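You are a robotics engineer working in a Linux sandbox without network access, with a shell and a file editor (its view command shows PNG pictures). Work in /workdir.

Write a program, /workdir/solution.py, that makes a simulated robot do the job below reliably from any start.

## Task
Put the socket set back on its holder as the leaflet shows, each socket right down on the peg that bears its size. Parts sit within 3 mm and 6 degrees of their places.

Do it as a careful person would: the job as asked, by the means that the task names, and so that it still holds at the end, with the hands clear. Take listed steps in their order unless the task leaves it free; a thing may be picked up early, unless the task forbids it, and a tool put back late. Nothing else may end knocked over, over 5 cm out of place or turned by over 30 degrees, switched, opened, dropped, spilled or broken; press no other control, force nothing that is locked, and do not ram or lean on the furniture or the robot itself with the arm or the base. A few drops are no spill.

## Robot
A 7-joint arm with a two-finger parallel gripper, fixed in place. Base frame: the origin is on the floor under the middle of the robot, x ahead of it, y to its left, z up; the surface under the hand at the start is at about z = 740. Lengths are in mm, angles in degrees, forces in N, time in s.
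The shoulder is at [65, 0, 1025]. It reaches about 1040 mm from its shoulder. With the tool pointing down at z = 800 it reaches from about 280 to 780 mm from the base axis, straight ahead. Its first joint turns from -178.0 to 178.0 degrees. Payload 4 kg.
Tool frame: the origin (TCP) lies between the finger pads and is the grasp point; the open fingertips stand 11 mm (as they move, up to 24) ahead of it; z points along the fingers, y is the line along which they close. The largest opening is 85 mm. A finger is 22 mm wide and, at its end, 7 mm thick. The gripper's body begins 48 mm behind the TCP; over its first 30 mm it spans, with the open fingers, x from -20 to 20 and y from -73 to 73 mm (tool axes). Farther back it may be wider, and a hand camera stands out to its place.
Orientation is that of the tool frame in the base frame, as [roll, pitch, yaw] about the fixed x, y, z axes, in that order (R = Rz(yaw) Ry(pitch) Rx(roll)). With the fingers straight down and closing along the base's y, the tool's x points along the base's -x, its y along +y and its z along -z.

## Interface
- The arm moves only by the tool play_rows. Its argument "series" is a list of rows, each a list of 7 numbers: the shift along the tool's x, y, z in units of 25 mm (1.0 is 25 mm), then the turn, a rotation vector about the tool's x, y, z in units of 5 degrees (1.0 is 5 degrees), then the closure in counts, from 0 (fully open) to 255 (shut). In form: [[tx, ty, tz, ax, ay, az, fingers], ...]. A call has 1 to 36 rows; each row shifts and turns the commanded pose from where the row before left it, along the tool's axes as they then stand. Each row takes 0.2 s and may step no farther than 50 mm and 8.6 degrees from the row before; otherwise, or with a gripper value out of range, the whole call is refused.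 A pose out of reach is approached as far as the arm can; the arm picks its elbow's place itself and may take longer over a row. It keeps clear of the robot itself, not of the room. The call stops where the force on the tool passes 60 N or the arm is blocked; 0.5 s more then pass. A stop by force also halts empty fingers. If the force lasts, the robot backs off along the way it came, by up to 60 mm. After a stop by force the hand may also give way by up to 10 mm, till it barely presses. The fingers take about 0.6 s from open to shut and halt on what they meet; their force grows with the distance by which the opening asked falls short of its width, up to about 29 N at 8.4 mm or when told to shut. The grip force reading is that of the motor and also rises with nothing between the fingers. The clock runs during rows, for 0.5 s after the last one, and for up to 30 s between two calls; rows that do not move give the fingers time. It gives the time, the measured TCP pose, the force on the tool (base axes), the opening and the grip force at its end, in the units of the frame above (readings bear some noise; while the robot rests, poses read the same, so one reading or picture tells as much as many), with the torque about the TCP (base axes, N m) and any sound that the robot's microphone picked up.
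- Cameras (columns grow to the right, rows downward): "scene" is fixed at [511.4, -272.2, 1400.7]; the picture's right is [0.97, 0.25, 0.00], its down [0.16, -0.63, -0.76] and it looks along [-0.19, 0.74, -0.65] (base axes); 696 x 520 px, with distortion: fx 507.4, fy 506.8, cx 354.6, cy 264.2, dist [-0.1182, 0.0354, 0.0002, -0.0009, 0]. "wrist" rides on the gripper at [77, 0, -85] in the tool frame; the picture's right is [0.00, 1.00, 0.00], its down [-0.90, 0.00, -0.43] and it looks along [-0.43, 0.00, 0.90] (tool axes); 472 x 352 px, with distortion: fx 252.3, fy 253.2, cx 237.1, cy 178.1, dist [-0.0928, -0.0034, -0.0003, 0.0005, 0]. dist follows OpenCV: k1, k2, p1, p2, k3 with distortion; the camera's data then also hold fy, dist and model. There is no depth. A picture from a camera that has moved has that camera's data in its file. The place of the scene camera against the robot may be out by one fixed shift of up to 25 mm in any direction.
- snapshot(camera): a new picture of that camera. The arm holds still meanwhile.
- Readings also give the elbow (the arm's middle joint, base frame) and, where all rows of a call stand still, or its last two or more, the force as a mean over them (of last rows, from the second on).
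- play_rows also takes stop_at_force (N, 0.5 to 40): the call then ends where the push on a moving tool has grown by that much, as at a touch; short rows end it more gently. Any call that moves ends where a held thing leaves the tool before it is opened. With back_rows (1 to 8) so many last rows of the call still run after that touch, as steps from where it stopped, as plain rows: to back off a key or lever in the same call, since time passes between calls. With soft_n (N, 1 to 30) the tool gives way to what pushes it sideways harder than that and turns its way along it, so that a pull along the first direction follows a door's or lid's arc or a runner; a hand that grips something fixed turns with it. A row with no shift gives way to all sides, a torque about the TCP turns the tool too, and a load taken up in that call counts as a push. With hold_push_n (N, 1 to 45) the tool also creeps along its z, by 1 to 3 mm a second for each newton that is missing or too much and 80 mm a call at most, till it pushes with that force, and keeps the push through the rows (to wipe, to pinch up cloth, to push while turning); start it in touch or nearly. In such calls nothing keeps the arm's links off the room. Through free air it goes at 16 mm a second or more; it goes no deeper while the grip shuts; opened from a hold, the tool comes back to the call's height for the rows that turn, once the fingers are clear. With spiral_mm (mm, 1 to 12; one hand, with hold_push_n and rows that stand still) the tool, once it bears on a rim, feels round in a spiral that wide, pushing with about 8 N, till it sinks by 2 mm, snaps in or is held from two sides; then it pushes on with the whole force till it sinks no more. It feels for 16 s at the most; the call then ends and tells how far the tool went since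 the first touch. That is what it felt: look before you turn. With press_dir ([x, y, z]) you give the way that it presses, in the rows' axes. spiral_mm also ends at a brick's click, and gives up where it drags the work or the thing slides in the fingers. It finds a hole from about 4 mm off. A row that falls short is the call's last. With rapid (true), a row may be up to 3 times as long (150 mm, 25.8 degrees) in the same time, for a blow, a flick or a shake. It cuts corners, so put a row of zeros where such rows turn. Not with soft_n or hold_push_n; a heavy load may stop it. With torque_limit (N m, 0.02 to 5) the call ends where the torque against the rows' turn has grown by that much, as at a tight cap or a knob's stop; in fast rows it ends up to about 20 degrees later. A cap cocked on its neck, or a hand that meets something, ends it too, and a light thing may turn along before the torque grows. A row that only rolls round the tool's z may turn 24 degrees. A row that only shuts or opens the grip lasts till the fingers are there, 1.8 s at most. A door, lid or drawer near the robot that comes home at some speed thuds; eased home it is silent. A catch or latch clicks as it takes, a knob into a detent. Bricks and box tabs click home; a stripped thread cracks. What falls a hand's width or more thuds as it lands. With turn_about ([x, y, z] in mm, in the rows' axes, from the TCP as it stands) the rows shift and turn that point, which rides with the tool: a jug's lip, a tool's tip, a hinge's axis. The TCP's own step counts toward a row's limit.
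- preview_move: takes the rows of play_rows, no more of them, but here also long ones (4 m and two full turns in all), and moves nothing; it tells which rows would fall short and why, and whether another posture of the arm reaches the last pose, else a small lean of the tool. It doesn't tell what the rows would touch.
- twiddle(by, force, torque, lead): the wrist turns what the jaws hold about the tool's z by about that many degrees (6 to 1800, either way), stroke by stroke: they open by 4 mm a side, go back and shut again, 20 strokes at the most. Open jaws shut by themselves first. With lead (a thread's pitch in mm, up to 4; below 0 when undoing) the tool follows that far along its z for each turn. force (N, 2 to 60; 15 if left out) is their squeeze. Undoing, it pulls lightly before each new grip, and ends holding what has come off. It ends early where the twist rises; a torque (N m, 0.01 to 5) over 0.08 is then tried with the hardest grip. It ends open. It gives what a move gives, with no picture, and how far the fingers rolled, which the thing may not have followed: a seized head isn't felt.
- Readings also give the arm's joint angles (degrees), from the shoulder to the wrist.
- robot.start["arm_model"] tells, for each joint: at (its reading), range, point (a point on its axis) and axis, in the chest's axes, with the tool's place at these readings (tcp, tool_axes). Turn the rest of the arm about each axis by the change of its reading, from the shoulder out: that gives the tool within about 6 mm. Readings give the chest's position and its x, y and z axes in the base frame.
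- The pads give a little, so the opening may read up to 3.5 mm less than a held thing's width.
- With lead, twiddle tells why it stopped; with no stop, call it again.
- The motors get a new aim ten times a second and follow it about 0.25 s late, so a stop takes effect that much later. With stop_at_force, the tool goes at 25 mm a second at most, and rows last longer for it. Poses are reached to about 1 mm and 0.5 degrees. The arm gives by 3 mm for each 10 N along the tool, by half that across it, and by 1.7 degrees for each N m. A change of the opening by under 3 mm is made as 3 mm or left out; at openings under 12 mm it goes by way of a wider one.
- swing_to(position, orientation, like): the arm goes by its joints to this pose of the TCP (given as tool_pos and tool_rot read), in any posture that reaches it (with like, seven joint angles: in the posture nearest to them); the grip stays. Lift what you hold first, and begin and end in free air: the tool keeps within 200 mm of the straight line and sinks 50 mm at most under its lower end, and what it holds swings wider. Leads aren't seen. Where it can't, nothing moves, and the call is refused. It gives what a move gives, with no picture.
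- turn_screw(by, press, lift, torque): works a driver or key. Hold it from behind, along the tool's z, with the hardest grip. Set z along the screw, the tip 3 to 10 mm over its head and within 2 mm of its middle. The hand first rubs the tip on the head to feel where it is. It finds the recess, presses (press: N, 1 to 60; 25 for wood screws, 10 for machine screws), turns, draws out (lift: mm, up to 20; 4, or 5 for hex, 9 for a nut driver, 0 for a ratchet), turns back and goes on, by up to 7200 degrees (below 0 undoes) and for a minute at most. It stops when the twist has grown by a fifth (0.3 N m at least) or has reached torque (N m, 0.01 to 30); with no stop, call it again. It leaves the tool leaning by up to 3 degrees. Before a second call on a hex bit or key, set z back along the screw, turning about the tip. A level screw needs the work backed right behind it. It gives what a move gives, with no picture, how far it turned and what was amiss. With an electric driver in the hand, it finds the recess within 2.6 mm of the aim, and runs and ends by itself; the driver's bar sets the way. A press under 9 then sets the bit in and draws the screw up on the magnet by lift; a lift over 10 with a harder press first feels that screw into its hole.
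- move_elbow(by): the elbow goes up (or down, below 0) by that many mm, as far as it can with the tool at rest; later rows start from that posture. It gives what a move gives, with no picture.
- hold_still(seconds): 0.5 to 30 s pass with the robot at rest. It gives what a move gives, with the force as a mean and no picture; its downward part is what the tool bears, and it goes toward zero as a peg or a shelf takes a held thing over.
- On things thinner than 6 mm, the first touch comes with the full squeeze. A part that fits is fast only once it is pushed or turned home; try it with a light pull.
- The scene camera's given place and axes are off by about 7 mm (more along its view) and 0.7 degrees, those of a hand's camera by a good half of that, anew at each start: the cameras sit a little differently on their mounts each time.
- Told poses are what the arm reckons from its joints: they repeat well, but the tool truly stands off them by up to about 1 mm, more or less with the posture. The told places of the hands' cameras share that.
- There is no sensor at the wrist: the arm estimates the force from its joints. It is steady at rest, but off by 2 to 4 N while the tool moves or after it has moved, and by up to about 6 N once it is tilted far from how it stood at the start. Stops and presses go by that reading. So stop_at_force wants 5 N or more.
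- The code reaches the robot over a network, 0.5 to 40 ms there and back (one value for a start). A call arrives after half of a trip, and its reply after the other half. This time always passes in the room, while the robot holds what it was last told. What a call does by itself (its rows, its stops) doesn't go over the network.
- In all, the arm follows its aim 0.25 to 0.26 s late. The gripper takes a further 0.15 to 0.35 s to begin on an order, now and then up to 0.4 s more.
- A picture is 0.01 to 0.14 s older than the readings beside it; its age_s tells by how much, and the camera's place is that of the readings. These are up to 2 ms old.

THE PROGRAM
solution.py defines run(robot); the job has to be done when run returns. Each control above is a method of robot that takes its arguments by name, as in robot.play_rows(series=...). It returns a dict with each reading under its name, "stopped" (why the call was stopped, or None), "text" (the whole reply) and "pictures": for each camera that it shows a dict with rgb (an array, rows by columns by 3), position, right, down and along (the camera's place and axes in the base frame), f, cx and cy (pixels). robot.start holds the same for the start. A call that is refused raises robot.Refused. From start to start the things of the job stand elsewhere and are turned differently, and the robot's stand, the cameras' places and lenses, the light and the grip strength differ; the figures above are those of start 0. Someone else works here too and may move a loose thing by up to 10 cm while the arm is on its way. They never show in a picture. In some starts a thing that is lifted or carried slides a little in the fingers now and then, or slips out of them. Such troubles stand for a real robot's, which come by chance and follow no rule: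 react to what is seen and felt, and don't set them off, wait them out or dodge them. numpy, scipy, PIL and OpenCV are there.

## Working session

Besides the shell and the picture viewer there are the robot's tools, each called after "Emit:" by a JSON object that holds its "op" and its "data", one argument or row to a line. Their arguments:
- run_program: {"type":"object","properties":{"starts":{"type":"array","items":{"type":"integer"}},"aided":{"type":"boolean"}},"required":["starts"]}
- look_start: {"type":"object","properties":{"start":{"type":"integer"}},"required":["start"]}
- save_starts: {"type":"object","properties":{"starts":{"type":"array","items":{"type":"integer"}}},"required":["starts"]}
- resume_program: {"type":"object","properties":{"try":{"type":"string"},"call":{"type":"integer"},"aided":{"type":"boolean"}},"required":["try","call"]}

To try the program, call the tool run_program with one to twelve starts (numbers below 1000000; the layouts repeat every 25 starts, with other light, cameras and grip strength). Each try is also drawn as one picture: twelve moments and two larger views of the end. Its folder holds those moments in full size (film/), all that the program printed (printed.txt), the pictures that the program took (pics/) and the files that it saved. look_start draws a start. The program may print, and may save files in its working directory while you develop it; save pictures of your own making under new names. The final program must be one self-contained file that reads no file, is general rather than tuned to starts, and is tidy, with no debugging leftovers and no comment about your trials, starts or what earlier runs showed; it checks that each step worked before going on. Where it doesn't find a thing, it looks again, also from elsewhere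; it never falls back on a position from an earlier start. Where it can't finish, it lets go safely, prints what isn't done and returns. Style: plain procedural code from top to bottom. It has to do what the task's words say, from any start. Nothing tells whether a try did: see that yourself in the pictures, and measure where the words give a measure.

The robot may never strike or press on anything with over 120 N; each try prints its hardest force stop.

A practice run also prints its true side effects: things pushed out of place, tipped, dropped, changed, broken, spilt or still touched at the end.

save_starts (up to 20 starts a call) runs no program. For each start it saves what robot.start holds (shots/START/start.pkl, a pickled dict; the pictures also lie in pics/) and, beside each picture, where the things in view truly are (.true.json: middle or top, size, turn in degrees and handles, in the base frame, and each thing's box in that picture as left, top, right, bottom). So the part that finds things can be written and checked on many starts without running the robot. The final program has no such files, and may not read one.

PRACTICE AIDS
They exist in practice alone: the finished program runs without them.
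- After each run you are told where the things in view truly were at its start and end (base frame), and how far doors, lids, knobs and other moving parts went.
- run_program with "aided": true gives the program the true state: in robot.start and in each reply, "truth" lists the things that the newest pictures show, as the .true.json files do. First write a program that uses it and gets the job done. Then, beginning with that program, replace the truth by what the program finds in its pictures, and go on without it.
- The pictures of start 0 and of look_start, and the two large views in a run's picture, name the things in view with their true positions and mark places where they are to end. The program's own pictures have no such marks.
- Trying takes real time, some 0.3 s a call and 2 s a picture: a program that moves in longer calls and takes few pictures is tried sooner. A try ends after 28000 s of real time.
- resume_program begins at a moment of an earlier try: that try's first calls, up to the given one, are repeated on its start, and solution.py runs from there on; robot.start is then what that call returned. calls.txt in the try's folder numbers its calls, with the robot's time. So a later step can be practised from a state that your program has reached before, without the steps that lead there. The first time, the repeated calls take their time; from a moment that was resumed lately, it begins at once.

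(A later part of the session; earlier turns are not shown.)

```bash
cd /workdir && cat src/35_shapes.py src/36_find.py
```

```text
# ---------------------------------------------------------------- the things' shapes, laid over pictures

@functools.cache
def rods(name):
    """A thing as round rods in its own frame, which begins at the middle of its foot: (end, other end, radius)."""
    if name in TOOLS:
        return [(np.array(a, float), np.array(b, float), radius) for a, b, radius in TOOLS[name]["rods"]]
    height, radius = PARTS[name]["height"], PARTS[name]["width"] / 2
    steps = {"extension": [(0, 26, radius), (26, height - 14, 8)],
             "adaptor": [(0, 24, radius), (24, 29, 8.5)]}.get(PARTS[name]["kind"], [(0, height, radius)])
    return [(np.array([0.0, 0, low]), np.array([0.0, 0, high]), radius) for low, high, radius in steps]


def unit(vectors):
    return vectors / np.maximum(np.linalg.norm(vectors, axis=-1, keepdims=True), 1e-9)


def round_contour(name, eye):
    """Points and directions along the edges of a thing's rods that show from an eye; all in the thing's frame."""
    points, directions = [], []
    for a, b, radius in rods(name):
        axis = unit(b - a)
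        across = np.cross(axis, eye - a)
        side = unit(across + [0, 1e-6, 0])
        normals = heading(np.linspace(0, 360, int(radius * 1.6) + 8, endpoint=False)) @ [side, np.cross(axis, side)]
        for end, facing in ((a, -axis), (b, axis)):
            shows = (facing @ (eye - end) > 0) | (normals @ (eye - end) > radius)
            points.append(end + radius * normals[shows])
            directions.append(np.cross(axis, normals[shows]))
        count = int(np.linalg.norm(b - a) * np.linalg.norm(across) / np.linalg.norm(eye - a) / 4)
        if count and np.linalg.norm(across) > 1.2 * radius:
            lean = radius / np.linalg.norm(across)
            for way in (-1, 1):
                offset = radius * (way * side * np.sqrt(1 - lean ** 2) + lean * np.cross(side, axis))
                points.append(np.linspace(a, b, count + 2)[1:-1] + offset)
                directions.append(np.tile(axis, (count, 1)))
    points, directions = np.concatenate(points), np.concatenate(directions)
    rays = points + np.array([2, 5, 9, 14, 20, 30, 45, 70])[:, None, None] * unit(eye - points)
    hidden = np.zeros(len(points), bool)
    for a, b, radius in rods(name):
        along = (rays - a) @ unit(b - a)
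        within = np.linalg.norm(np.cross(rays - a, unit(b - a)), axis=2) < radius - 0.5
        hidden |= (within & (along > 0.2) & (along < np.linalg.norm(b - a) - 0.2)).any(0)
    return points[~hidden], directions[~hidden]


def polygon(sides, width, height, per_side=6):
    """Points and directions along a level hexagon (a corner on x) or square (a side across x)."""
    normals = heading(np.repeat(90 + 360 / sides * np.arange(sides), per_side))
    directions = normals @ [[0, 1], [-1, 0]]
    along = np.tile(np.linspace(-0.8, 0.8, per_side), sides)[:, None] * np.tan(np.pi / sides)
    return at_height(width / 2 * (normals + along * directions), height), at_height(directions, 0)


def drive_contour(name):
    """The hexagon or the square on top of a part."""
    part = PARTS[name]
    return polygon(4 if part["kind"] in ("extension", "adaptor") else 6, part["drive"], part["height"])


def edge_strength(view, points, directions):
    """How clearly the picture has an edge at each point that runs in its direction; NaN where it shows none of it."""
    pixels = project(view, points)
    dx, dy = np.moveaxis(unit(project(view, points + directions) - pixels), -1, 0)
    edges = pick(view["edges"], pixels)
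    return edges[..., 0] * (dy * dy - dx * dx) - edges[..., 1] * 2 * dx * dy


def match(views, name, pose, trials):
    """How well the edges in the views follow a thing's contour, for each trial.

    A trial changes the pose by a shift and a turn (base axes) and spins the hexagon or square alone.
    """
    turns = Rotation.from_rotvec(trials[:, 3:6], degrees=True).as_matrix() @ pose[1]
    spins = turns @ Rotation.from_euler("z", trials[:, 6:], degrees=True).as_matrix()
    positions = (pose[0] + trials[:, :3])[:, None]
    total, count = np.zeros((2, 1 if name in TOOLS else 2, len(trials)))
    for view in views:
        contours = [(*round_contour(name, (view["position"] - pose[0]) @ pose[1]), turns)]
        if name in PARTS:
            contours.append((*drive_contour(name), spins))
        for i, (points, directions, rotations) in enumerate(contours):
            strength = edge_strength(view, points @ rotations.mT + positions, directions @ rotations.mT)
            total[i] += np.nansum(strength, 1)
            count[i] += np.isfinite(strength).sum(1)
    return np.exp(np.log(np.maximum(total / (count + 4) + 0.1, 0.02)).mean(0)) - 0.1


def changed(pose, trial):
    return pose[0] + trial[:3], Rotation.from_rotvec(trial[3:6], degrees=True).as_matrix() @ pose[1] @ rot_z(trial[6])


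def search(views, name, pose, moves, steps):
    """The best pose on a grid, and its match: each of the moves is tried in so many steps, from -1 to 1 times."""
    shares = np.array(list(itertools.product(*(np.linspace(-1, 1, n) for n in np.broadcast_to(steps, len(moves))))))
    trials = shares @ np.array(moves, float)
    scores = match(views, name, pose, trials)
    return changed(pose, trials[scores.argmax()]), scores.max()


# ---------------------------------------------------------------- finding things in many views at once

def level_grid(job, low, high, grain):
    """Base x, y of a grid whose columns and rows run along the holder's u and v."""
    return from_frame(job["holder"], np.dstack(np.meshgrid(*(np.arange(a, b, grain) for a, b in zip(low, high)))))


def on_plate(job, points, margin=0.0):
    u, v = np.moveaxis(into_frame(job["holder"], points), -1, 0)
    return np.max([PLATE_U[0] - u, u - PLATE_U[1], PLATE_V[0] - v, v - PLATE_V[1]], 0) < margin


def colours(views, grid, z):
    """What each view shows of a grid at a level; NaN where it shows nothing."""
    return np.exp([sample(view, view["tones"], at_height(grid, z)) for view in views]) - 15


def bench_colour(job, views):
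    """The bench's warmth and brightness, taken round the holder."""
    grid = level_grid(job, (-180, -250), (480, 90), 6)
    seen = colours(views, grid, TABLE)[:, ~on_plate(job, grid, 5)]
    seen = seen[np.isfinite(seen[..., 0])]
    return np.median((seen[:, 0] - seen[:, 2]) / (seen[:, 0] + seen[:, 2] + 1)), np.median(seen)


def bare_share(job, views, grid):
    """For each place, the share of the views of it that show the bare bench; 1 where there is none."""
    seen = colours(views, grid, TABLE)
    warm, bright = job["bench colour"]
    other = (abs((seen[..., 0] - seen[..., 2]) / (seen[..., 0] + seen[..., 2] + 1) - warm) > 0.05)
    other |= seen.mean(-1) < 0.3 * bright
    return (1 - other.sum(0) / np.maximum(np.isfinite(seen[..., 0]).sum(0), 1)).astype(np.float32)


def find_leaflet(job, grid, bare, grain):
    """The level frame in the middle of the leaflet's lower edge, or None."""
    offsets = np.dstack(np.meshgrid(*[np.arange(-90, 91) * grain] * 2))
    behind = into_frame(job["holder"], grid)[..., 1] > PLATE_V[1] + 10
    best, best_score = None, 0.55
    for yaw in range(-25, 26):
        u, v = np.moveaxis(into_frame(np.array([0, 0, yaw]), offsets), -1, 0)
        inside = (abs(u) < LEAFLET_WIDTH / 2) & (v > 0) & (v < 24)
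        around = (abs(u) < LEAFLET_WIDTH / 2 + 24) & (abs(v) < 24) & ~inside
        scores = cv2.filter2D(bare, -1, (around / around.sum() - inside / inside.sum()).astype(np.float32)) * behind
        if scores.max() > best_score:
            best, best_score = np.r_[grid.reshape(-1, 2)[scores.argmax()], job["holder"][2] + yaw], scores.max()
    return best


def map_bench(job, views):
    """Notes the leaflet, the rims of other big things on the bench, and the places that are well inside its edges."""
    grain = 3.0
    grid = level_grid(job, (-460, -420), (660, 280), grain)
    job["bench colour"] = bench_colour(job, views)
    bare = bare_share(job, views, grid)
    leaflet = find_leaflet(job, grid, bare, grain)
    if leaflet is None:
        return False
    job["leaflet"] = leaflet, LEAFLET_WIDTH / 2 + 5
    seen = np.isfinite(colours(views, grid, TABLE)[..., 0]).any(0)
    bench = cv2.morphologyEx(((bare > 0.5) & seen).astype(np.uint8), cv2.MORPH_OPEN, np.ones((7, 7)))
    cv2.fillConvexPoly(bench, cv2.convexHull(cv2.findNonZero(bench)), 1)
    u, v = np.moveaxis(into_frame(leaflet, grid), -1, 0)
    open_bench = (bench > 0) & ~on_plate(job, grid, 6) & ((v < -6) | (abs(u) > LEAFLET_WIDTH / 2 + 6))
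    big = cv2.morphologyEx(((bare < 0.3) & open_bench).astype(np.uint8), cv2.MORPH_OPEN, np.ones((25, 25)))
    job["clutter"] = grid[(big > 0) & (cv2.erode(big, np.ones((3, 3))) == 0)][::2]
    job["bench"] = dict(grid=grid, inset=grain * cv2.distanceTransform((open_bench & (big == 0)).astype(np.uint8),
                                                                        cv2.DIST_L2, 5), grain=grain)
    return True


def inset(job, points):
    """How far places lie inside the open bench: from its edges, the plate, the leaflet and other big things."""
    bench = job["bench"]
    cells = (into_frame(job["holder"], points) - into_frame(job["holder"], bench["grid"][0, 0])) / bench["grain"]
    return pick(bench["inset"], cells, 0.0)


def focus(views, grid, z, grain):
    """The mean of the views' edges on a grid at a level: only what lies at that level stays sharp."""
    total, count = 0, 0.7
    for view in views:
        tones = sample(view, view["tones"], at_height(grid, z))
        total = total + edge_map(tones, 2 / grain, 0.03 * grain)
        count = count + np.isfinite(tones[..., :1])
    return (total / count).astype(np.float32)


def ring_strength(edges, radius, grain):
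    x, y = np.meshgrid(*[np.arange(-int(radius / grain) - 3, int(radius / grain) + 4) * grain] * 2)
    weights = np.exp(-(np.hypot(x, y) - radius) ** 2 / 1.3)
    kernel = weights / weights.sum() * np.exp(2j * np.arctan2(y, x))
    return cv2.filter2D(edges[..., 0], -1, kernel.real) + cv2.filter2D(edges[..., 1], -1, kernel.imag)


def peaks(scores, grid, count):
    """The places of the highest peaks of a map."""
    tops = (scores == cv2.dilate(scores, np.ones((31, 31)))) & (scores > 0.12)
    return grid[tops][np.argsort(-scores[tops])[:count]]


def views_of(views, point, count=8):
    """The nearest of the views that show a point."""
    showing = [view for view in views if np.isfinite(sample(view, view["tones"], point[None])).all()]
    return sorted(showing, key=lambda view: np.linalg.norm(view["position"] - point))[:count]


def finish_agrees(job, views, name, pose):
    """From 1 down to 0.5: how well a part's upper face is as black or as bright as that part should be."""
    kind, _, width, height, drive = PARTS[name].values()
    radius, z = {"extension": (9.7, 26), "adaptor": (10, 24)}.get(kind, (width / 4 + 0.28 * drive, height))
    ring = placed(at_height(radius * heading(np.arange(0, 360, 20)), z), pose)
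    tones = np.array([sample(view, view["tones"], ring) for view in views])
    if not np.isfinite(tones).any():
        return 0.5
    shade = (np.exp(np.nanmedian(tones)) - 15) / job["bench colour"][1]
    return 1 - 0.5 * np.clip((shade - 0.45) / 0.3 if kind in ("deep", "adaptor") else (0.42 - shade) / 0.2, 0, 1)


def fit_upright(job, views, name, pose, reach, steps=5):
    """The pose and the match of a part that stands within `reach` of a pose, turned any way."""
    half_turn = 45 if PARTS[name]["kind"] in ("extension", "adaptor") else 30
    pose, _ = search(views, name, pose, [reach * SHIFT_X, reach * SHIFT_Y, half_turn * 5 / 6 * SPIN], (steps, steps, 6))
    fine = 1.3 * reach / (steps - 1)
    pose, score = search(views, name, pose, [fine * SHIFT_X, fine * SHIFT_Y, half_turn / 6 * SPIN], 3)
    return pose, score * finish_agrees(job, views, name, pose)


def find_upright(job, views, names, low, high):
    """Poses of those of the named parts that stand within a box of the holder's frame."""
    grain = 1.25
    grid = level_grid(job, low, high, grain)
    free = inset(job, grid) > 0
    for name, pose in job["places"].items():
        if name not in names:
            for x, y, radius, _ in posts_of(name, pose):
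                free &= np.hypot(grid[..., 0] - x, grid[..., 1] - y) > radius + 6
    edges = functools.cache(lambda height: focus(views, grid, TABLE + height, grain))
    spots, scores, poses = [], np.zeros((len(names), 14 * len(names))), {}
    for row, name in enumerate(names):
        kind, _, width, height, drive = PARTS[name].values()
        rings = {"extension": [(height, 6.8), (25, 10.8), (25, 8)], "adaptor": [(height, 5.3), (25, 11.3)]}.get(
            kind, [(height, width / 2), (height, 0.525 * drive)])
        strength = np.mean([ring_strength(edges(z), radius, grain) for z, radius in rings], 0) * free
        for spot in peaks(strength, grid, 14 if kind == "extension" else 9):
            showing = views_of(views, at_height(spot, TABLE + height), 6)
            if len(showing) > 1:
                spots.append(spot)
                column = next(i for i, other in enumerate(spots) if np.linalg.norm(other - spot) < 24)
                pose, score = fit_upright(job, showing, name, (at_height(spot, TABLE), np.eye(3)), 2.4)
                if score > scores[row, column]:
                    scores[row, column], poses[row, column] = score, pose
    return {names[row]: poses[row, column] for row, column in zip(*linear_sum_assignment(-scores))
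            if scores[row, column] > FOUND}


def fit_tool(views, name, pose, reach):
    """The pose and the match of a tool that lies within `reach` of a pose."""
    along, across = np.pad(pose[1].T[:2], ((0, 0), (0, 4)))
    for scale in (1, 0.3, 0.1):
        pose, _ = search(views, name, pose, [scale * reach * across, scale * reach / 2 * TURN_Z], 9)
        pose, score = search(views, name, pose, [scale * reach * along], 17)
    return pose, score


def find_tool(job, views, name, low, high):
    """The pose of a tool that lies within a box of the holder's frame, found by its handle's colour, or None."""
    grain = 2.0
    grid = level_grid(job, low, high, grain)
    seen = colours(views, grid, TABLE + 13)
    mean = np.nansum(seen, 0) / np.maximum(np.isfinite(seen).sum(0), 1) + 5
    channel = TOOLS[name]["channel"]
    tint = np.log(mean[..., channel] / mean[..., 1]) + (channel - 1) * job["bench colour"][0]
    mask = cv2.morphologyEx((tint > TOOLS[name]["tint"]).astype(np.uint8), cv2.MORPH_OPEN, np.ones((5, 5)))
    count, labels = cv2.connectedComponents(mask)
    start, end, radius = rods(name)[-1]
    best, best_score = None, FOUND
    for label in range(1, count):
        middle, sides, angle = cv2.minAreaRect(grid[labels == label].astype(np.float32))
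        if abs(max(sides) - (end - start)[0]) > 25 or min(sides) > 2 * radius + 16:
            continue
        foot = PLATE if on_plate(job, np.array(middle)) else TABLE
        showing = views_of(views, at_height(middle, foot), 6)
        for yaw in angle + 90 * (sides[1] > sides[0]) + np.array([0, 180]):
            pose = at_height(middle - heading(yaw) * (start + end)[0] / 2, foot), rot_z(yaw)
            pose, score = fit_tool(showing, name, pose, 8)
            if score > best_score:
                best, best_score = pose, score
    return best
```

```bash
cd /workdir && cat src/40_room.py src/50_motion.py src/55_look.py
```

```text
# ---------------------------------------------------------------- room for the hand

def tip_ahead(opening):
    """How far the fingertips stand ahead of the TCP."""
    return np.sqrt(57.5 ** 2 - (opening / 2 - 5.5) ** 2) - 33


@functools.cache
def hand_points(opening):
    """Points on the outside of the hand, in the tool frame."""
    tip, face = tip_ahead(opening), opening / 2
    boxes = [  # one half of the hand: x from, x to, y from, y to, z from, z to, spacing
        (-11, 11, face, face + 7.5, tip - 38, tip, 3.7),
        (-9, 9, face + 7, face + 12.5, tip - 38, tip - 6, 4.5),
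        (-17.5, 17.5, face, face + 18, tip - 60, tip - 36, 6),
        (-14, 14, face + 18, face + 31, tip - 66, tip - 42, 6),
        (-18, 18, 10, 55 + 0.22 * opening, -100, tip - 60, 9),
        (-20, 20, 0, 45, -100, -48, 10),
        (-38, 38, 0, 38, -310, -100, 15),
        (-58, -30, 0, 25, -126, -86, 10),
        (35, 102, 0, 17, -130, -95, 10),
        (58, 102, 0, 17, -118, -70, 9),
        (0, 82, 0, 48, -174, -143, 14)]
    points = []
    for *limits, spacing in boxes:
        low, high = np.array(limits[::2], float), np.array(limits[1::2], float)
        steps = [np.linspace(a, b, 1 + int(np.ceil((b - a) / spacing))) for a, b in zip(low, high)]
        grid = np.stack(np.meshgrid(*steps), -1).reshape(-1, 3)
        points.append(grid[((grid == low) | (grid == high)).any(1)])
    points = np.concatenate(points)
    return np.concatenate([points, points * [1, -1, 1]]).astype(np.float32)


@functools.cache
def body_points(name):
    """Points on the outside of a thing, in its own frame."""
    points = []
    for a, b, radius in rods(name):
        across = np.cross(unit(b - a), [0, 1, 0])
        ring = radius * heading(np.arange(0, 360, 30)) @ [across, [0, 1, 0]]
        points += [middle + ring for middle in np.linspace(a, b, 2 + int(np.linalg.norm(b - a) / 12))]
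    return np.concatenate(points).astype(np.float32)


def posts_of(name, pose):
    """A thing as upright round posts: rows of x, y, radius and top."""
    rows = []
    pieces = rods(name)
    if name in PARTS and pieces[-1][1][2] < PARTS[name]["height"]:
        pieces = pieces + [(pieces[-1][1], np.array([0, 0, PARTS[name]["height"]]), 0.65 * PARTS[name]["drive"])]
    for a, b, radius in pieces:
        a, b = pose[0] + pose[1] @ a, pose[0] + pose[1] @ b
        level = np.linalg.norm((b - a)[:2])
        if level < 3:
            rows.append((*b[:2], radius, max(a[2], b[2]) + 14 * (name in TOOLS)))
        else:
            rows += [(x, y, radius, z + radius) for x, y, z in np.linspace(a, b, 2 + int(level / 5))]
    return rows


def posts(job, without=None):
    """All that stands on the bench, as posts."""
    rows = [(*xy, 8.5, PLATE + PEG_HEIGHT) for xy in from_frame(job["holder"], PEGS)]
    rows += [(*xy, 3, PLATE + CRADLE_HEIGHT) for xy in from_frame(job["holder"], CRADLE_WALLS)]
    rows += [(*xy, 5, TABLE + CLUTTER_HEIGHT) for xy in job["clutter"]]
    for name, pose in job["places"].items():
        if name != without:
            rows += posts_of(name, pose)
    return np.array(rows, np.float32)


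def clearance(job, points, obstacles):
    """The least distance from base points to the posts, the bench, the plate and the leaflet."""
    x, y, z = points.T
    middle = points.mean(0)[:2]
    span = np.hypot(x - middle[0], y - middle[1]).max()
    near = obstacles[(np.linalg.norm(obstacles[:, :2] - middle, axis=1) < span + 60) & (obstacles[:, 3] > z.min() - 40)]
    u, v = into_frame(job["holder"], points).T
    gaps = [z - TABLE, np.max([z - PLATE, PLATE_U[0] - u, u - PLATE_U[1], PLATE_V[0] - v, v - PLATE_V[1]], 0)]
    if len(near):
        low = points[z < near[:, 3].max() + 40]
        beside = np.hypot(low[:, :1] - near[:, 0], low[:, 1:2] - near[:, 1]) - near[:, 2]
        above = low[:, 2:] - near[:, 3]
        gaps.append(np.where((beside > 0) & (above > 0), np.hypot(beside, above), np.maximum(beside, above)))
    frame, half_width = job["leaflet"]
    u, v = into_frame(frame, points).T
    in_front = heading(LEAFLET_LEAN) @ [-v, z - TABLE]
    gaps.append(np.max([in_front, z - LEAFLET_TOP, abs(u) - half_width], 0) - 5)
    return min(40.0, *(gap.min() for gap in gaps))


def placed(points, pose):
    return points @ pose[1].T.astype(np.float32) + pose[0].astype(np.float32)


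def ceiling(job):
    """The level above which the hand is clear of the loose things, wherever somebody may have put them."""
    waiting = [PARTS[name]["height"] for name in PARTS if name not in job["done"] and name != job["held"]]
    return TABLE + max(waiting + [45]) + 14


# ---------------------------------------------------------------- moving

def tool_pose(job):
    reading = job["reading"]
    return (np.array(reading["tool_pos"], float),
            Rotation.from_euler("xyz", reading["tool_rot"], degrees=True).as_matrix())


def difference(start, end):
    """The shift and the turn from one pose to another, in the first one's axes."""
    return start[1].T @ (end[0] - start[0]), Rotation.from_matrix(start[1].T @ end[1]).as_rotvec(degrees=True)


def between(start, end, share):
    shift, turn = difference(start, end)
    return start[0] + start[1] @ shift * share, start[1] @ Rotation.from_rotvec(turn * share, degrees=True).as_matrix()


def line(start, end, step=40.0):
    """The poses of a straight move, a row apart, without the first."""
    shift, turn = difference(start, end)
    count = int(np.ceil(max(np.linalg.norm(shift) / step, np.linalg.norm(turn) / 7.5, 1e-6)))
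    return [between(start, end, (i + 1) / count) for i in range(count)]


def follow(job, poses, opening=None, **options):
    """Plays rows through the poses. Tells whether the hand came to the last one without a stop."""
    if opening is not None:
        job["opening"] = opening
    closure = float(np.clip(round((OPEN - job["opening"]) * 255 / OPEN), 0, 255))
    rows = [[*map(float, shift / 25), *map(float, turn / 5), closure]
            for shift, turn in map(difference, [job["aim"]] + poses, poses)]
    for first in range(0, len(rows), 36):
        job["reading"] = job["robot"].play_rows(series=rows[first:first + 36], **options)
        aim = poses[:first + 36][-1]
        shift, turn = difference(aim, tool_pose(job))
        if job["reading"]["stopped"] or np.linalg.norm(shift) > 12 or np.linalg.norm(turn) > 4:
            job["aim"] = tool_pose(job)
            return False
        job["aim"] = aim
    if "hold_push_n" in options:
        job["aim"] = tool_pose(job)
    elif np.linalg.norm(job["reading"]["ft_force"]) < 6:
        job["aim"] = between(job["aim"], tool_pose(job), 0.25)
    return True


def move(job, pose, opening=None, step=40.0, **options):
    return follow(job, line(job["aim"], pose, step), opening, **options)


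def set_fingers(job, opening):
    """Opens or shuts the hand where it is and gives the opening that it then reads."""
    follow(job, [job["aim"]], opening)
    return job["reading"]["opening"]


def within_reach(pose):
    """The pose, drawn towards the robot or pushed away from it as far as the elbow needs."""
    wrist = pose[0] - WRIST_TO_TCP * pose[1][:, 2] - SHOULDER
    radius = np.hypot(*wrist[:2])
    allowed = np.clip(radius, *np.sqrt(np.maximum(np.array([268.0, 724.0]) ** 2 - wrist[2] ** 2, 150 ** 2)))
    return pose[0] + at_height(wrist[:2], 0) * (allowed / radius - 1), pose[1]


def polar(pose):
    """Radius, bearing and height about the robot, with the hand's yaw from that bearing and its tilt."""
    out = pose[0][:2] - SHOULDER[:2]
    yaw, tilt = yaw_and_tilt(pose[1])
    roll = posture(pose)[6]
    return np.array([np.hypot(*out), bearing(out), pose[0][2], roll + wrap(yaw - bearing(out) - roll), tilt])


def sweep(start, end):
    """The poses of a move round the robot that never rolls the wrist through its stop, without the first."""
    a, b = polar(start), polar(end)
    d = b - a
    length = np.linalg.norm([d[0], np.radians(d[1]) * max(a[0], b[0]), d[2]])
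    count = int(np.ceil(max(length / 38, np.hypot(d[1] + d[3], d[4]) / 7, 1e-6)))
    poses = [start]
    for radius, turn, z, yaw, tilt in np.linspace(a, b, count + 1)[1:-1]:
        poses += line(poses[-1], within_reach((at_height(SHOULDER[:2] + radius * heading(turn), z),
                                               hand(turn + yaw, tilt))), 46)
    return poses[1:] + line(poses[-1], end, 46)


def travel(job, goal, opening=None):
    """Goes straight up as far as needed, across above all things and straight down to a pose in free air."""
    opening = job["opening"] if opening is None else opening
    points = hand_points(round(max(job["reading"]["opening"], opening) / 5) * 5)[::2]
    if job["held"]:
        points = np.concatenate([points, placed(body_points(job["held"]), job["grip"])])
    obstacles, start, floor = posts(job, job["held"]), job["aim"], ceiling(job)
    best, best_room = None, -np.inf
    for level in np.arange(min(start[0][2], goal[0][2]), 1130, 25):
        up, down = (within_reach(raised(pose, level - pose[0][2])) if level > pose[0][2] else pose
                    for pose in (start, goal))
        across = sweep(up, down)
        room = min(min(clearance(job, spots, obstacles), spots[:, 2].min() - floor + 14)
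                   for spots in (placed(points, pose) for pose in [up] + across))
        if room > best_room + 1:
            best, best_room = (up, across, down), room
        if room > 13:
            break
    up, across, down = best
    poses = across
    if up is not start:
        poses = line(start, up) + [up] + poses
    if down is not goal:
        poses = poses + [down] + line(down, goal)
    arrived = follow(job, poses, opening)
    if arrived and abs(job["reading"]["joint angles"][2]) > 45:
        job["reading"] = job["robot"].move_elbow(by=250)
    return arrived


def straighten_arm(job):
    """Brings the elbow up, high over the bench, when the arm stands twisted."""
    joints = job["reading"]["joint angles"]
    if abs(joints[2]) < 55 and joints[1] > -20:
        return
    position, rotation = job["aim"]
    move(job, within_reach((at_height(position[:2], max(position[2], 1090)), rotation)))
    turn = outwards(position)
    goal = at_height(SHOULDER[:2] + 400 * heading(turn), 1100), hand(turn + np.clip(polar(job["aim"])[3], -100, 100), 0)
    job["reading"] = job["robot"].swing_to(
        position=goal[0].tolist(), orientation=Rotation.from_matrix(goal[1]).as_euler("xyz", degrees=True).tolist(),
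        like=posture(goal).tolist())
    job["aim"] = tool_pose(job)


def snapshot(job):
    view = prepared(job["robot"].snapshot(camera="wrist")["pictures"]["wrist"])
    return with_edges(corrected(view, job["mount"]), job["reading"]["opening"])


def look_at(job, target, distance, lean=0.0, side=0.0):
    """Takes a picture of a point from this far. The line of sight leans by `lean`, and comes from the far side of
    the point as the robot sees it, turned by about `side`."""
    obstacles, points = posts(job), hand_points(OPEN)[::2]
    best, best_cost = None, np.inf
    for turn, tilt in itertools.product(sorted(range(-150, 151, 15), key=lambda a: abs(a - side)), range(-10, 46, 5)):
        off_axis = lean - CAMERA_LEAN + tilt
        cost = abs(off_axis) / 6 + abs(turn - side) / (4 if lean else 12)
        if not -21 <= off_axis <= 13 or cost >= best_cost:
            continue
        rotation = hand(outwards(target) + turn, tilt)
        back = at_height(heading(lean)[1] * heading(outwards(target) + turn), heading(lean)[0])
        wanted = target + distance * back - rotation @ CAMERA_AT
        rise = max(0.0, ceiling(job) - placed(points, (wanted, rotation))[:, 2].min())
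        for extra in (0, 20, 40, 70, 100):
            pose = within_reach((wanted + back / back[2] * (rise + extra), rotation))
            if joint_room(pose) > 0 and clearance(job, placed(points, pose), obstacles) > 14:
                cost += (rise + extra) / 4 + np.linalg.norm(np.cross(pose[0] - wanted, back)) / 1.5
                if cost < best_cost:
                    best, best_cost = pose, cost
                break
    if best is not None:
        travel(job, best, OPEN)
    return snapshot(job)


# ---------------------------------------------------------------- looking for things

def view_from_above(job, place, distance=350, lean=0.0, side=0.0):
    """A picture of a place on the bench, given in the holder's frame."""
    return look_at(job, at_height(from_frame(job["holder"], place), TABLE), distance, lean, side)


def scan_bench(job, shift=0.0):
    return [view_from_above(job, (u + shift, v - shift / 2))
            for i, u in enumerate((-230, -85, 60, 205, 350, 495)) for v in (-310, -150, 30)[::(-1) ** i]]


def locate_holder(job):
    """Finds the holder roughly: from the room's camera, else by looking round from high up."""
    frame = spot_holder(prepared(job["robot"].start["pictures"]["scene"]))
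    if frame is None:
        frame = spot_holder(prepared(job["robot"].snapshot(camera="scene")["pictures"]["scene"]))
    for turn in np.arange(5) * 35 - 30:
        if frame is not None:
            break
        follow(job, sweep(job["aim"], (at_height(SHOULDER[:2] + 430 * heading(turn), 1110), hand(turn, 25))), OPEN)
        frame = spot_holder(snapshot(job))
    return frame


def find_things(job, views, names, low, high):
    """Notes where the named things are, as far as the views show them within a box of the holder's frame."""
    found = {name: find_tool(job, views, name, low, high) for name in names if name in TOOLS}
    found = {name: pose for name, pose in found.items() if pose is not None}
    job["places"].update(found)
    if set(names) & set(PARTS):
        found.update(find_upright(job, views, [name for name in names if name in PARTS], low, high))
    job["places"].update(found)
    return set(found)


def survey(job):
    """Measures the hand camera's mount, the holder and the bench, and finds the things. Tells whether it could."""
    straighten_arm(job)
    job["holder"] = locate_holder(job)
    if job["holder"] is None:
        return False
    job["leaflet"] = np.r_[from_frame(job["holder"], [150, 70]), job["holder"][2]], 350
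    way, views = np.sign(polar(job["aim"])[3]) or 1, []
    for shift in (0, 50):
        for side, lean, distance in ((120, 20, 300), (45, 25, 330), (-120, 20, 300), (-45, 0, 300)):
            views.append(view_from_above(job, (150 + shift, -50 - shift), distance, lean, side * way))
        views += scan_bench(job, shift)
        fit = calibrate(views)
        if fit is not None:
            job["holder"] = fit[1]
            true_views = [corrected(view, fit[0]) for view in views]
            if map_bench(job, true_views):
                job["mount"] = fit[0]
                find_things(job, true_views, ORDER, BENCH_LOW, BENCH_HIGH)
                return True
    return False


def search_for(job, name, near=None):
    """Looks round a point for a thing that is not where it was, then over the whole bench."""
    last = job["places"].pop(name, None)
    near = near if near is not None or last is None else last[0]
    views = []
    if near is not None:
        place, reach = into_frame(job["holder"], near), 160 if name in PARTS else 260
        views = [view_from_above(job, np.clip(place + step, BENCH_LOW + 60, BENCH_HIGH - [60, 180]), 290)
                 for step in ((0, 0), (90, 60), (90, -100), (-90, -100), (-90, 60))]
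        if find_things(job, views, [name], place - reach, place + reach):
            return True
    views += scan_bench(job, 35)
    return name in find_things(job, views, [other for other in ORDER if other not in job["done"]],
                               BENCH_LOW, BENCH_HIGH)


def top_of(name, pose):
    return pose[0] + pose[1][:, 2] * (PARTS[name]["height"] if name in PARTS else 12)


def square_scores(views, pose):
    """How clearly the rim of the square at the bottom of a socket shows, for each of the three ways it can lie."""
    scores = []
    for turn in (0, 60, 120):
        rotation = pose[1] @ rot_z(turn)
        inner, rim = (placed(polygon(4, width, 12, 8)[0], (pose[0], rotation)) for width in (10.4, 12.7))
        directions = polygon(4, 10.4, 12, 8)[1] @ rotation.T
        scores.append(np.mean([np.nan_to_num(edge_strength(view, inner, directions) + np.mean(
            sample(view, view["tones"], rim) - sample(view, view["tones"], inner), -1)) for view in views]))
    return np.array(scores)


def measure_part(job, name):
    """Close views of an upright part and its exact pose, which is None if that part does not stand there."""
    pose = job["places"][name]
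    views = [look_at(job, top_of(name, pose), 135, 25, side) for side in (45, -45)]
    pose, score = fit_upright(job, views, name, pose, 5, 9)
    if score < 0.7 * FOUND:
        return views, None
    views.append(look_at(job, top_of(name, pose), 120, 0, -30))
    rivals = [other for other in PARTS if other not in job["done"]
              and abs(PARTS[other]["height"] - PARTS[name]["height"]) < 13]
    fits = {other: fit_upright(job, views, other, pose, 1.6) for other in {name, *rivals}}
    best = max(fits, key=lambda other: fits[other][1] + 0.08 * (other == name))
    pose, score = fits[best]
    if score < FOUND:
        return views, None
    if best != name:
        job["places"][name], job["places"][best] = job["places"].get(best, pose), pose
        return views, None
    for scale in (1, 0.4):
        pose, _ = search(views, name, pose, [0.6 * scale * SHIFT_X, 0.6 * scale * SHIFT_Y, 4 * scale * SPIN], 5)
    if PARTS[name]["kind"] in ("extension", "adaptor"):
        return views, pose
    for side in (15, 60, -75):
        views.append(look_at(job, top_of(name, pose), 120, 0, side))
        scores = square_scores(views[2:], pose)
        if np.diff(np.sort(scores))[-1] > 0.35:
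            break
    return views, (pose[0], pose[1] @ rot_z(60 * scores.argmax()))


def measure_tool(job, name):
    """Close views of a tool and its exact pose, which is None if it does not lie there."""
    pose = job["places"][name]
    views = [look_at(job, top_of(name, pose) + along * pose[1][:, 0], 190, lean, side)
             for along, lean, side in ((-50, 15, 45), (0, 0, 0), (50, 15, -45))]
    pose, score = fit_tool(views, name, pose, 6)
    return views, pose if score > FOUND else None


def still_there(job, views, name):
    """Tells whether the views leave it likely that a thing is where it was last seen."""
    pose = job["places"][name]
    showing = views_of(views, top_of(name, pose), 3)
    if not showing:
        return True
    if name in TOOLS or pose[1][2, 2] < 0.9:
        return search(showing, name, pose, [2 * SHIFT_X, 2 * SHIFT_Y], 5)[1] > 0.25
    return fit_upright(job, showing, name, pose, 2.4)[1] > 0.25


def inspect(job, name):
    """Measures a thing from close by and checks those round it. Tells whether it was found."""
    for _ in range(4):
        if name not in job["places"] and not search_for(job, name):
            return False
        expected = job["places"][name]
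        views, pose = (measure_tool if name in TOOLS else measure_part)(job, name)
        if pose is not None:
            job["places"][name] = pose
            views.append(look_at(job, pose[0], 300))
            moved = [other for other, place in job["places"].items()
                     if other not in job["done"] and np.linalg.norm(place[0] - pose[0]) < 230
                     and not still_there(job, views[-1:] if other == name else views, other)]
            for other in moved:
                search_for(job, other)
            if name not in moved:
                return True
        elif job["places"][name] is expected:
            search_for(job, name)
    return False
```

```bash
cd /workdir && cat src/60_grasp.py src/70_place.py src/90_run.py dev/common.py dev/debug.py dev/lib.py /tmp/q.py
```

```text
# ---------------------------------------------------------------- taking things

def grip_points(name):
    """The points of a thing that may go between the pads, best first, in its own frame; and its width there."""
    if name == "ratchet":
        return [np.array([x, 0, 14.0]) for x in (-12, -24, -36, 0)], 14
    if name == "spinner":
        return [np.array([x, 0, 15.0]) for x in (5, 20)], 26
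    kind, _, width, height, _ = PARTS[name].values()
    z, width = {"extension": (height - 35, 16), "adaptor": (21, width)}.get(kind, (height - 13, width))
    return [np.array([0.0, 0, z])], width


def homes(job, name):
    """The poses in which a thing sits right on the holder."""
    place = TOOLS[name]["home"] if name in TOOLS else PEGS[PARTS[name]["peg"]]
    position = at_height(from_frame(job["holder"], place), PLATE)
    return [(position, rot_z(job["holder"][2] + turn)) for turn in range(0, 90 if name in TOOLS else 360, 90)]


def pose_cost(job, pose, opening, obstacles, swing=0.0, pivot=None):
    """What speaks against bringing the hand down to a pose, and swinging it a little there; inf if it can't be done."""
    room = min(joint_room(pose), joint_room(raised(pose, 50)))
    if room < 0:
        return np.inf
    poses = [turned(pose, pivot, angle) for angle in (-swing, swing)] if swing else [pose]
    gap = min(clearance(job, placed(hand_points(round(opening)), each), obstacles) for each in poses)
    if gap < 1.2:
        return np.inf
    return 24 / min(gap, 10) + max(0, 12 - room) / 3 + max(0, abs(posture(pose)[6]) - 80) / 20


def grasps(job, name, tilt):
    """The ways to take a thing where it is with the hand at a tilt, as (cost, tool pose, opening)."""
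    pose, obstacles, (points, width) = job["places"][name], posts(job, name), grip_points(name)
    if name in PARTS and pose[1][2, 2] > 0.9:
        yaws = bearing(pose[1][:, 0]) + np.arange(0, 360, 7.5)
    else:
        yaws = bearing(pose[1][:, 0 if name in TOOLS else 2]) + np.array([0, 180])
    options = []
    for (rank, point), yaw in itertools.product(enumerate(points), yaws):
        rotation = hand(yaw, tilt)
        for penalty, margin, lift in ((0, 7, 0), (3, 4, 0), (5, 4, 3), (8, 2.5, 4.5)):
            tool = placed(point, pose) + [0, 0, lift] - rotation[:, 2] * (tip_ahead(width) - 11), rotation
            cost = pose_cost(job, tool, width + 2 * margin, obstacles)
            if cost < np.inf:
                options.append((cost + penalty + 1.5 * rank + abs(tilt) / 8, tool, width + 2 * margin))
            if cost < 8 or joint_room(tool) < 0:
                break
    return sorted(options, key=lambda option: option[0])


def best_goal(job, name, grip, goals, obstacles):
    """(cost, goal) for the best of a thing's goals, with the thing in the hand at `grip`."""
    costs = [pose_cost(job, composed(goal, inverse(grip)), grip_points(name)[1] + 7, obstacles,
                       5 if name in PARTS else 0, goal[0]) for goal in goals]
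    return min(costs), goals[int(np.argmin(costs))]


def plan_grasp(job, name, goals):
    """The best (tool pose, opening) for taking a thing so that it can be set down at one of the goals, or None."""
    best, best_cost, obstacles = None, np.inf, posts(job, name)
    for tilt in (0, 5, 10, -10, 15, 20, -20, 28, 35, 42):
        for cost, tool, opening in grasps(job, name, tilt):
            if cost + 2.4 >= best_cost:
                break
            cost += best_goal(job, name, composed(inverse(tool), job["places"][name]), goals, obstacles)[0]
            if cost < best_cost:
                best, best_cost = (tool, opening), cost
        if best_cost < 6.5 + abs(tilt) / 8:
            break
    return best


def back_off(job, by=70.0):
    """Goes straight up, as far as the arm can of that."""
    move(job, within_reach(raised(job["aim"], by)), step=25)


def holding(job):
    return abs(job["reading"]["opening"] - grip_points(job["held"])[1] + 0.5) < 3.2


def take(job, name, tool, opening):
    """Grips a thing at a planned pose. Tells whether it is in the hand."""
    pose = job["places"][name]
    above = max(top for _, _, _, top in posts_of(name, pose)) - tool[0][2] + 45
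    if not travel(job, raised(tool, above), opening):
        back_off(job)
        return False
    if not still_there(job, [snapshot(job)], name):
        return False
    if not move(job, tool, step=10, stop_at_force=12):
        back_off(job)
        return False
    set_fingers(job, SHUT)
    job["held"], job["grip"] = name, composed(inverse(tool_pose(job)), pose)
    if not holding(job):
        let_go(job, opening + 6)
        return False
    del job["places"][name]
    job["seen grip"] = fit_in_hand(job)[0]
    return True


def let_go(job, opening):
    set_fingers(job, opening)
    job["held"] = None
    back_off(job, 45)


def fit_in_hand(job):
    """The pose in the tool frame in which the hand's camera shows the held thing, and the match."""
    name, view, tool = job["held"], snapshot(job), tool_pose(job)
    pose, closing = composed(tool, job["grip"]), tool[1][:, 1]
    for scale in (1, 0.45, 0.2, 0.08):
        pivot = top_of(name, pose)
        sight = unit(pivot - view["position"])
        moves = [np.r_[8 * np.cross(closing, sight), 0, 0, 0, 0], np.r_[7 * sight, 0, 0, 0, 0],
                 np.r_[np.radians(12) * np.cross(closing, pose[0] - pivot), 12 * closing, 0]]
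        pose, _ = search([view], name, pose, scale * np.array(moves), (17, 7, 9))
        pose, score = search([view], name, pose, [min(scale, 0.3) * np.r_[4 * closing, 0, 0, 0, 0], 12 * scale * SPIN], 9)
    return composed(inverse(tool), pose), score


# ---------------------------------------------------------------- setting things down

def press(job, force, goal, swings=(0, 0, 0, 0, 0), **options):
    """Pushes the held thing down while it swings about its axis. Gives how far it is then above its goal."""
    start = job["aim"]
    poses = [turned(start, goal[0], angle) for angle in swings]
    follow(job, poses, hold_push_n=force, press_dir=(-start[1][2]).tolist(), **options)
    return composed(tool_pose(job), job["grip"])[0][2] - goal[0][2]


def put_on_holder(job, name):
    """Carries the held thing to its place and pushes it home."""
    cost, goal = best_goal(job, name, job["grip"], homes(job, name), posts(job))
    above = PEG_HEIGHT if name in PARTS else CRADLE_HEIGHT
    if not travel(job, raised(composed(goal, inverse(job["grip"])), above + 12)):
        return False
    seen, score = fit_in_hand(job)
    move(job, raised(composed(goal, inverse(job["grip"])), above + 2), step=10)
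    left = press(job, 18, goal)
    if left > 1:
        left = press(job, 18, goal, (1.5, 3, 4.5, 3, 1.5, 0, -1.5, -3, -4.5, -3, -1.5, 0))
    if left > 1:
        left = press(job, 28, goal, (1.5, 3, 4.5, 3, 1.5, 0, -1.5, -3, -4.5, -3, -1.5, 0))
    job["places"][name] = goal
    let_go(job, grip_points(name)[1] + 7)
    snapshot(job)
    return True


# ---------------------------------------------------------------- the job

def put_back(job, name):
    for _ in range(3):
        if not inspect(job, name):
            return False
        plan = plan_grasp(job, name, homes(job, name))
        if plan is None:
            return False
        if take(job, name, *plan) and put_on_holder(job, name):
            return True
    return False


def run(robot):
    job = dict(robot=robot, reading=robot.start, opening=OPEN, mount=np.zeros(6), places={}, clutter=[], done=set(),
               held=None)
    job["aim"] = tool_pose(job)
    if survey(job):
        for name in ORDER:
            if put_back(job, name):
                job["done"].add(name)
    view_from_above(job, (150, -80), 330)
    print("Not done:", [name for name in ORDER if name not in job["done"]])
WORDS={'fourteen':14,'eighteen':18,'twenty-one':21,'twenty-four':24,'twenty-seven':27,'thirty-two':32}
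def my_name(n):
    w=n.split()
    if w[0] in('deep','short'): return f'{w[0]} {WORDS[w[1]]} socket'
    return {'tall socket extension':'125 mm extension','low socket extension':'75 mm extension','spark plug socket':'plug socket','drive adaptor':'adaptor','blue ratchet':'ratchet','red spinner':'spinner'}.get(n,n)

# ---- development logging (not part of the final program)
import time as _time
_LOG=open('log.txt','w'); _T={}; _J={}; _N=[0,0]
def log(*a):
    j=_J.get('job'); print(f"[{_N[0]}|{j['reading']['t'] if j else 0:.0f}]",*a,file=_LOG,flush=True)
def _f(x,n=1): return np.round(np.asarray(x,float),n).tolist()
class _Robot:
    def __init__(s,r): s.r=r; s.start=r.start; s.Refused=r.Refused
    def __getattr__(s,k):
        f=getattr(s.r,k)
        def g(**kw):
            r=f(**kw); _N[0]+=1
            if k=='snapshot':
                _N[1]+=1; _T.clear(); _T.update({my_name(t['name']):t for t in r.get('truth') or []})
            elif r.get('stopped') or 'sound' in r['text'].lower() or 'heard' in r['text'].lower(): log('  CALL',k,r.get('stopped'),_f(r['ft_force']),[l for l in r['text'].split('\n') if 'sound' in l.lower() or 'heard' in l.lower()])
            return r
        return g
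def _true(name):
    t=_T.get(name)
    return t and (np.array(t['centre']),t['yaw'],t['tilt'])
def _mid(name,pose): return pose[0]+pose[1][:,2]*(PARTS[name]['height']/2 if name in PARTS else {'ratchet':18,'spinner':13}[name])
def _err(name,pose):
    t=_true(name)
    if not t: return ''
    return f"true-est {_f(t[0]-_mid(name,pose))} yaw {wrap(t[1]-bearing(pose[1][:,0]),90):.0f} tilt {t[2]}"
def _wrap(fn,after):
    if fn not in globals(): return
    orig=globals()[fn]
    def g(job,*a,**k):
        _J['job']=job; t=_time.time(); r=orig(job,*a,**k); m=after(job,a,k,r)
        if m is not None: log(fn,m)
        return r
    globals()[fn]=g
def _rel(job,g,g0):
    n=job['held']; p=grip_points(n)[0][0]; return f"d {_f(placed(p,g)-placed(p,g0))} r {_f(Rotation.from_matrix(g[1]@g0[1].T).as_rotvec(degrees=True))}"
_wrap('survey',lambda j,a,k,r:f"{r} holder {_f(j['holder'],2)} mount {_f(j['mount'],2)} missing {[n for n in ORDER if n not in j['places']]}")
_wrap('search_for',lambda j,a,k,r:f"{a[0]} {r} {_f(j['places'][a[0]][0]) if r else ''} pic {_N[1]}")
_wrap('measure_part',lambda j,a,k,r:f"{a[0]} {len(r[0])} views "+('NONE' if r[1] is None else _err(a[0],r[1])))
_wrap('measure_tool',lambda j,a,k,r:f"{a[0]} "+('NONE' if r[1] is None else f"{_f(into_frame(j['holder'],r[1][0]))} {wrap(bearing(r[1][1][:,0])-j['holder'][2]):.1f} "+_err(a[0],r[1])))
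_wrap('plan_grasp',lambda j,a,k,r:'NONE' if r is None else f"tilt {yaw_and_tilt(r[0][1])[1]:.0f} q {_f(posture(r[0])[3:],0)} open {r[1]} gap {clearance(j,placed(hand_points(round(r[1])),r[0]),posts(j,a[0])):.1f}")
_wrap('take',lambda j,a,k,r:f"{r} opening {j['reading']['opening']}")
_wrap('fit_in_hand',lambda j,a,k,r:f"{_rel(j,r[0],j['grip'])} score {r[1]:.2f} open {j['reading']['opening']} tq {j['reading']['torque']} F {j['reading']['ft_force']} pic {_N[1]} "+_err(j['held'],composed(tool_pose(j),j['grip'])))
_wrap('press',lambda j,a,k,r:f"{a[0]} left {r:.1f} F {j['reading']['ft_force']} open {j['reading']['opening']} xy {_f((composed(tool_pose(j),j['grip'])[0]-a[1][0])[:2])}")
_wrap('put_on_holder',lambda j,a,k,r:f"{r} "+(_err(a[0],j['places'][a[0]]) if a[0] in j['places'] else ''))
_wrap('put_back',lambda j,a,k,r:f"{a[0]} {r}\n")
_run=run
def run(robot):
    _run(_Robot(robot))
import sys,time,pickle,json,glob
for f in sorted(glob.glob('src/*.py')): exec(compile(open(f).read(),f,'exec'))
exec(open('dev/common.py').read())
np.set_printoptions(suppress=True,linewidth=200,precision=2)
def unraw(v): return dict(v,pixels=v['rgb'].astype(np.float32))
SETS=['009_start21','010_start22']+[f'011_start{i}' for i in (0,2,5,11,12,15,24,13)]
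def data(run):
    d=pickle.load(open(f'cache/{run}.pkl','rb'))
    d['views']=[unraw(v) for v in d['views']]; d['close']={k:[unraw(v) for v in x] for k,x in d['close'].items()}; return d
def uncorrected(v,mount):
    axes=Rotation.from_rotvec(mount[3:],degrees=True).as_matrix().T@v['axes']
    return dict(v,axes=axes,position=v['position']-mount[:3]@axes)
def tile(ims,n,path='/tmp/v.png'):
    ims=[np.clip(np.nan_to_num(i),0,255).astype(np.uint8) for i in ims]; ims=[np.dstack([i]*3) if i.ndim==2 else i for i in ims]
    ims=ims+[ims[0]*0]*(-len(ims)%n)
    cv2.imwrite(path,np.vstack([np.hstack(ims[i:i+n]) for i in range(0,len(ims),n)])[:,:,::-1])
def gam(a,g=.6): return 255*(np.clip(np.nan_to_num(a),0,255)/255.)**g
def top_patch(v,xy,z,half=26,k=4,yaw=0):
    g=np.arange(-half,half,1/k); U,V=np.meshgrid(g,-g); return sample(v,v['pixels'],at_height(from_frame(np.r_[xy,yaw],np.dstack([U,V])),z),0)
NEW=[1,3,4,6,7,8,9,10,14,16,17,18]
def data2(s,run='012'):
    d=pickle.load(open(f'runs/{run}_start{s}/data.pkl','rb'))
    d['views']=[unraw(v) for v in d['views']]; d['close']={k:[unraw(v) for v in x] for k,x in d['close'].items()}; return d
exec(open('dev/lib.py').read())
J=pickle.load(open('cache/jobs.pkl','rb'))
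for s,job in J.items():
  out=[]
  for n in ORDER:
    p=plan_grasp(job,n,homes(job,n))
    if p is None:
        G=[(t,len(grasps(job,n,t))) for t in (0,10,20,35)]; out.append(f"\n   {n} None {G} r={np.linalg.norm(job['places'][n][0][:2]-SHOULDER[:2]):.0f} leaf {into_frame(job['leaflet'][0],job['places'][n][0]).round()}\n"); job['places'][n]=homes(job,n)[0]; continue
    c,g=best_goal(job,n,composed(inverse(p[0]),job['places'][n]),homes(job,n),posts(job,n))
    out.append('' if c+pose_cost(job,p[0],p[1],posts(job,n))<11 else f"{n[:8]}:{yaw_and_tilt(p[0][1])[1]:.0f}/{pose_cost(job,p[0],p[1],posts(job,n)):.0f}/{c:.0f}"); job['places'][n]=g
  print(s,*out)
```

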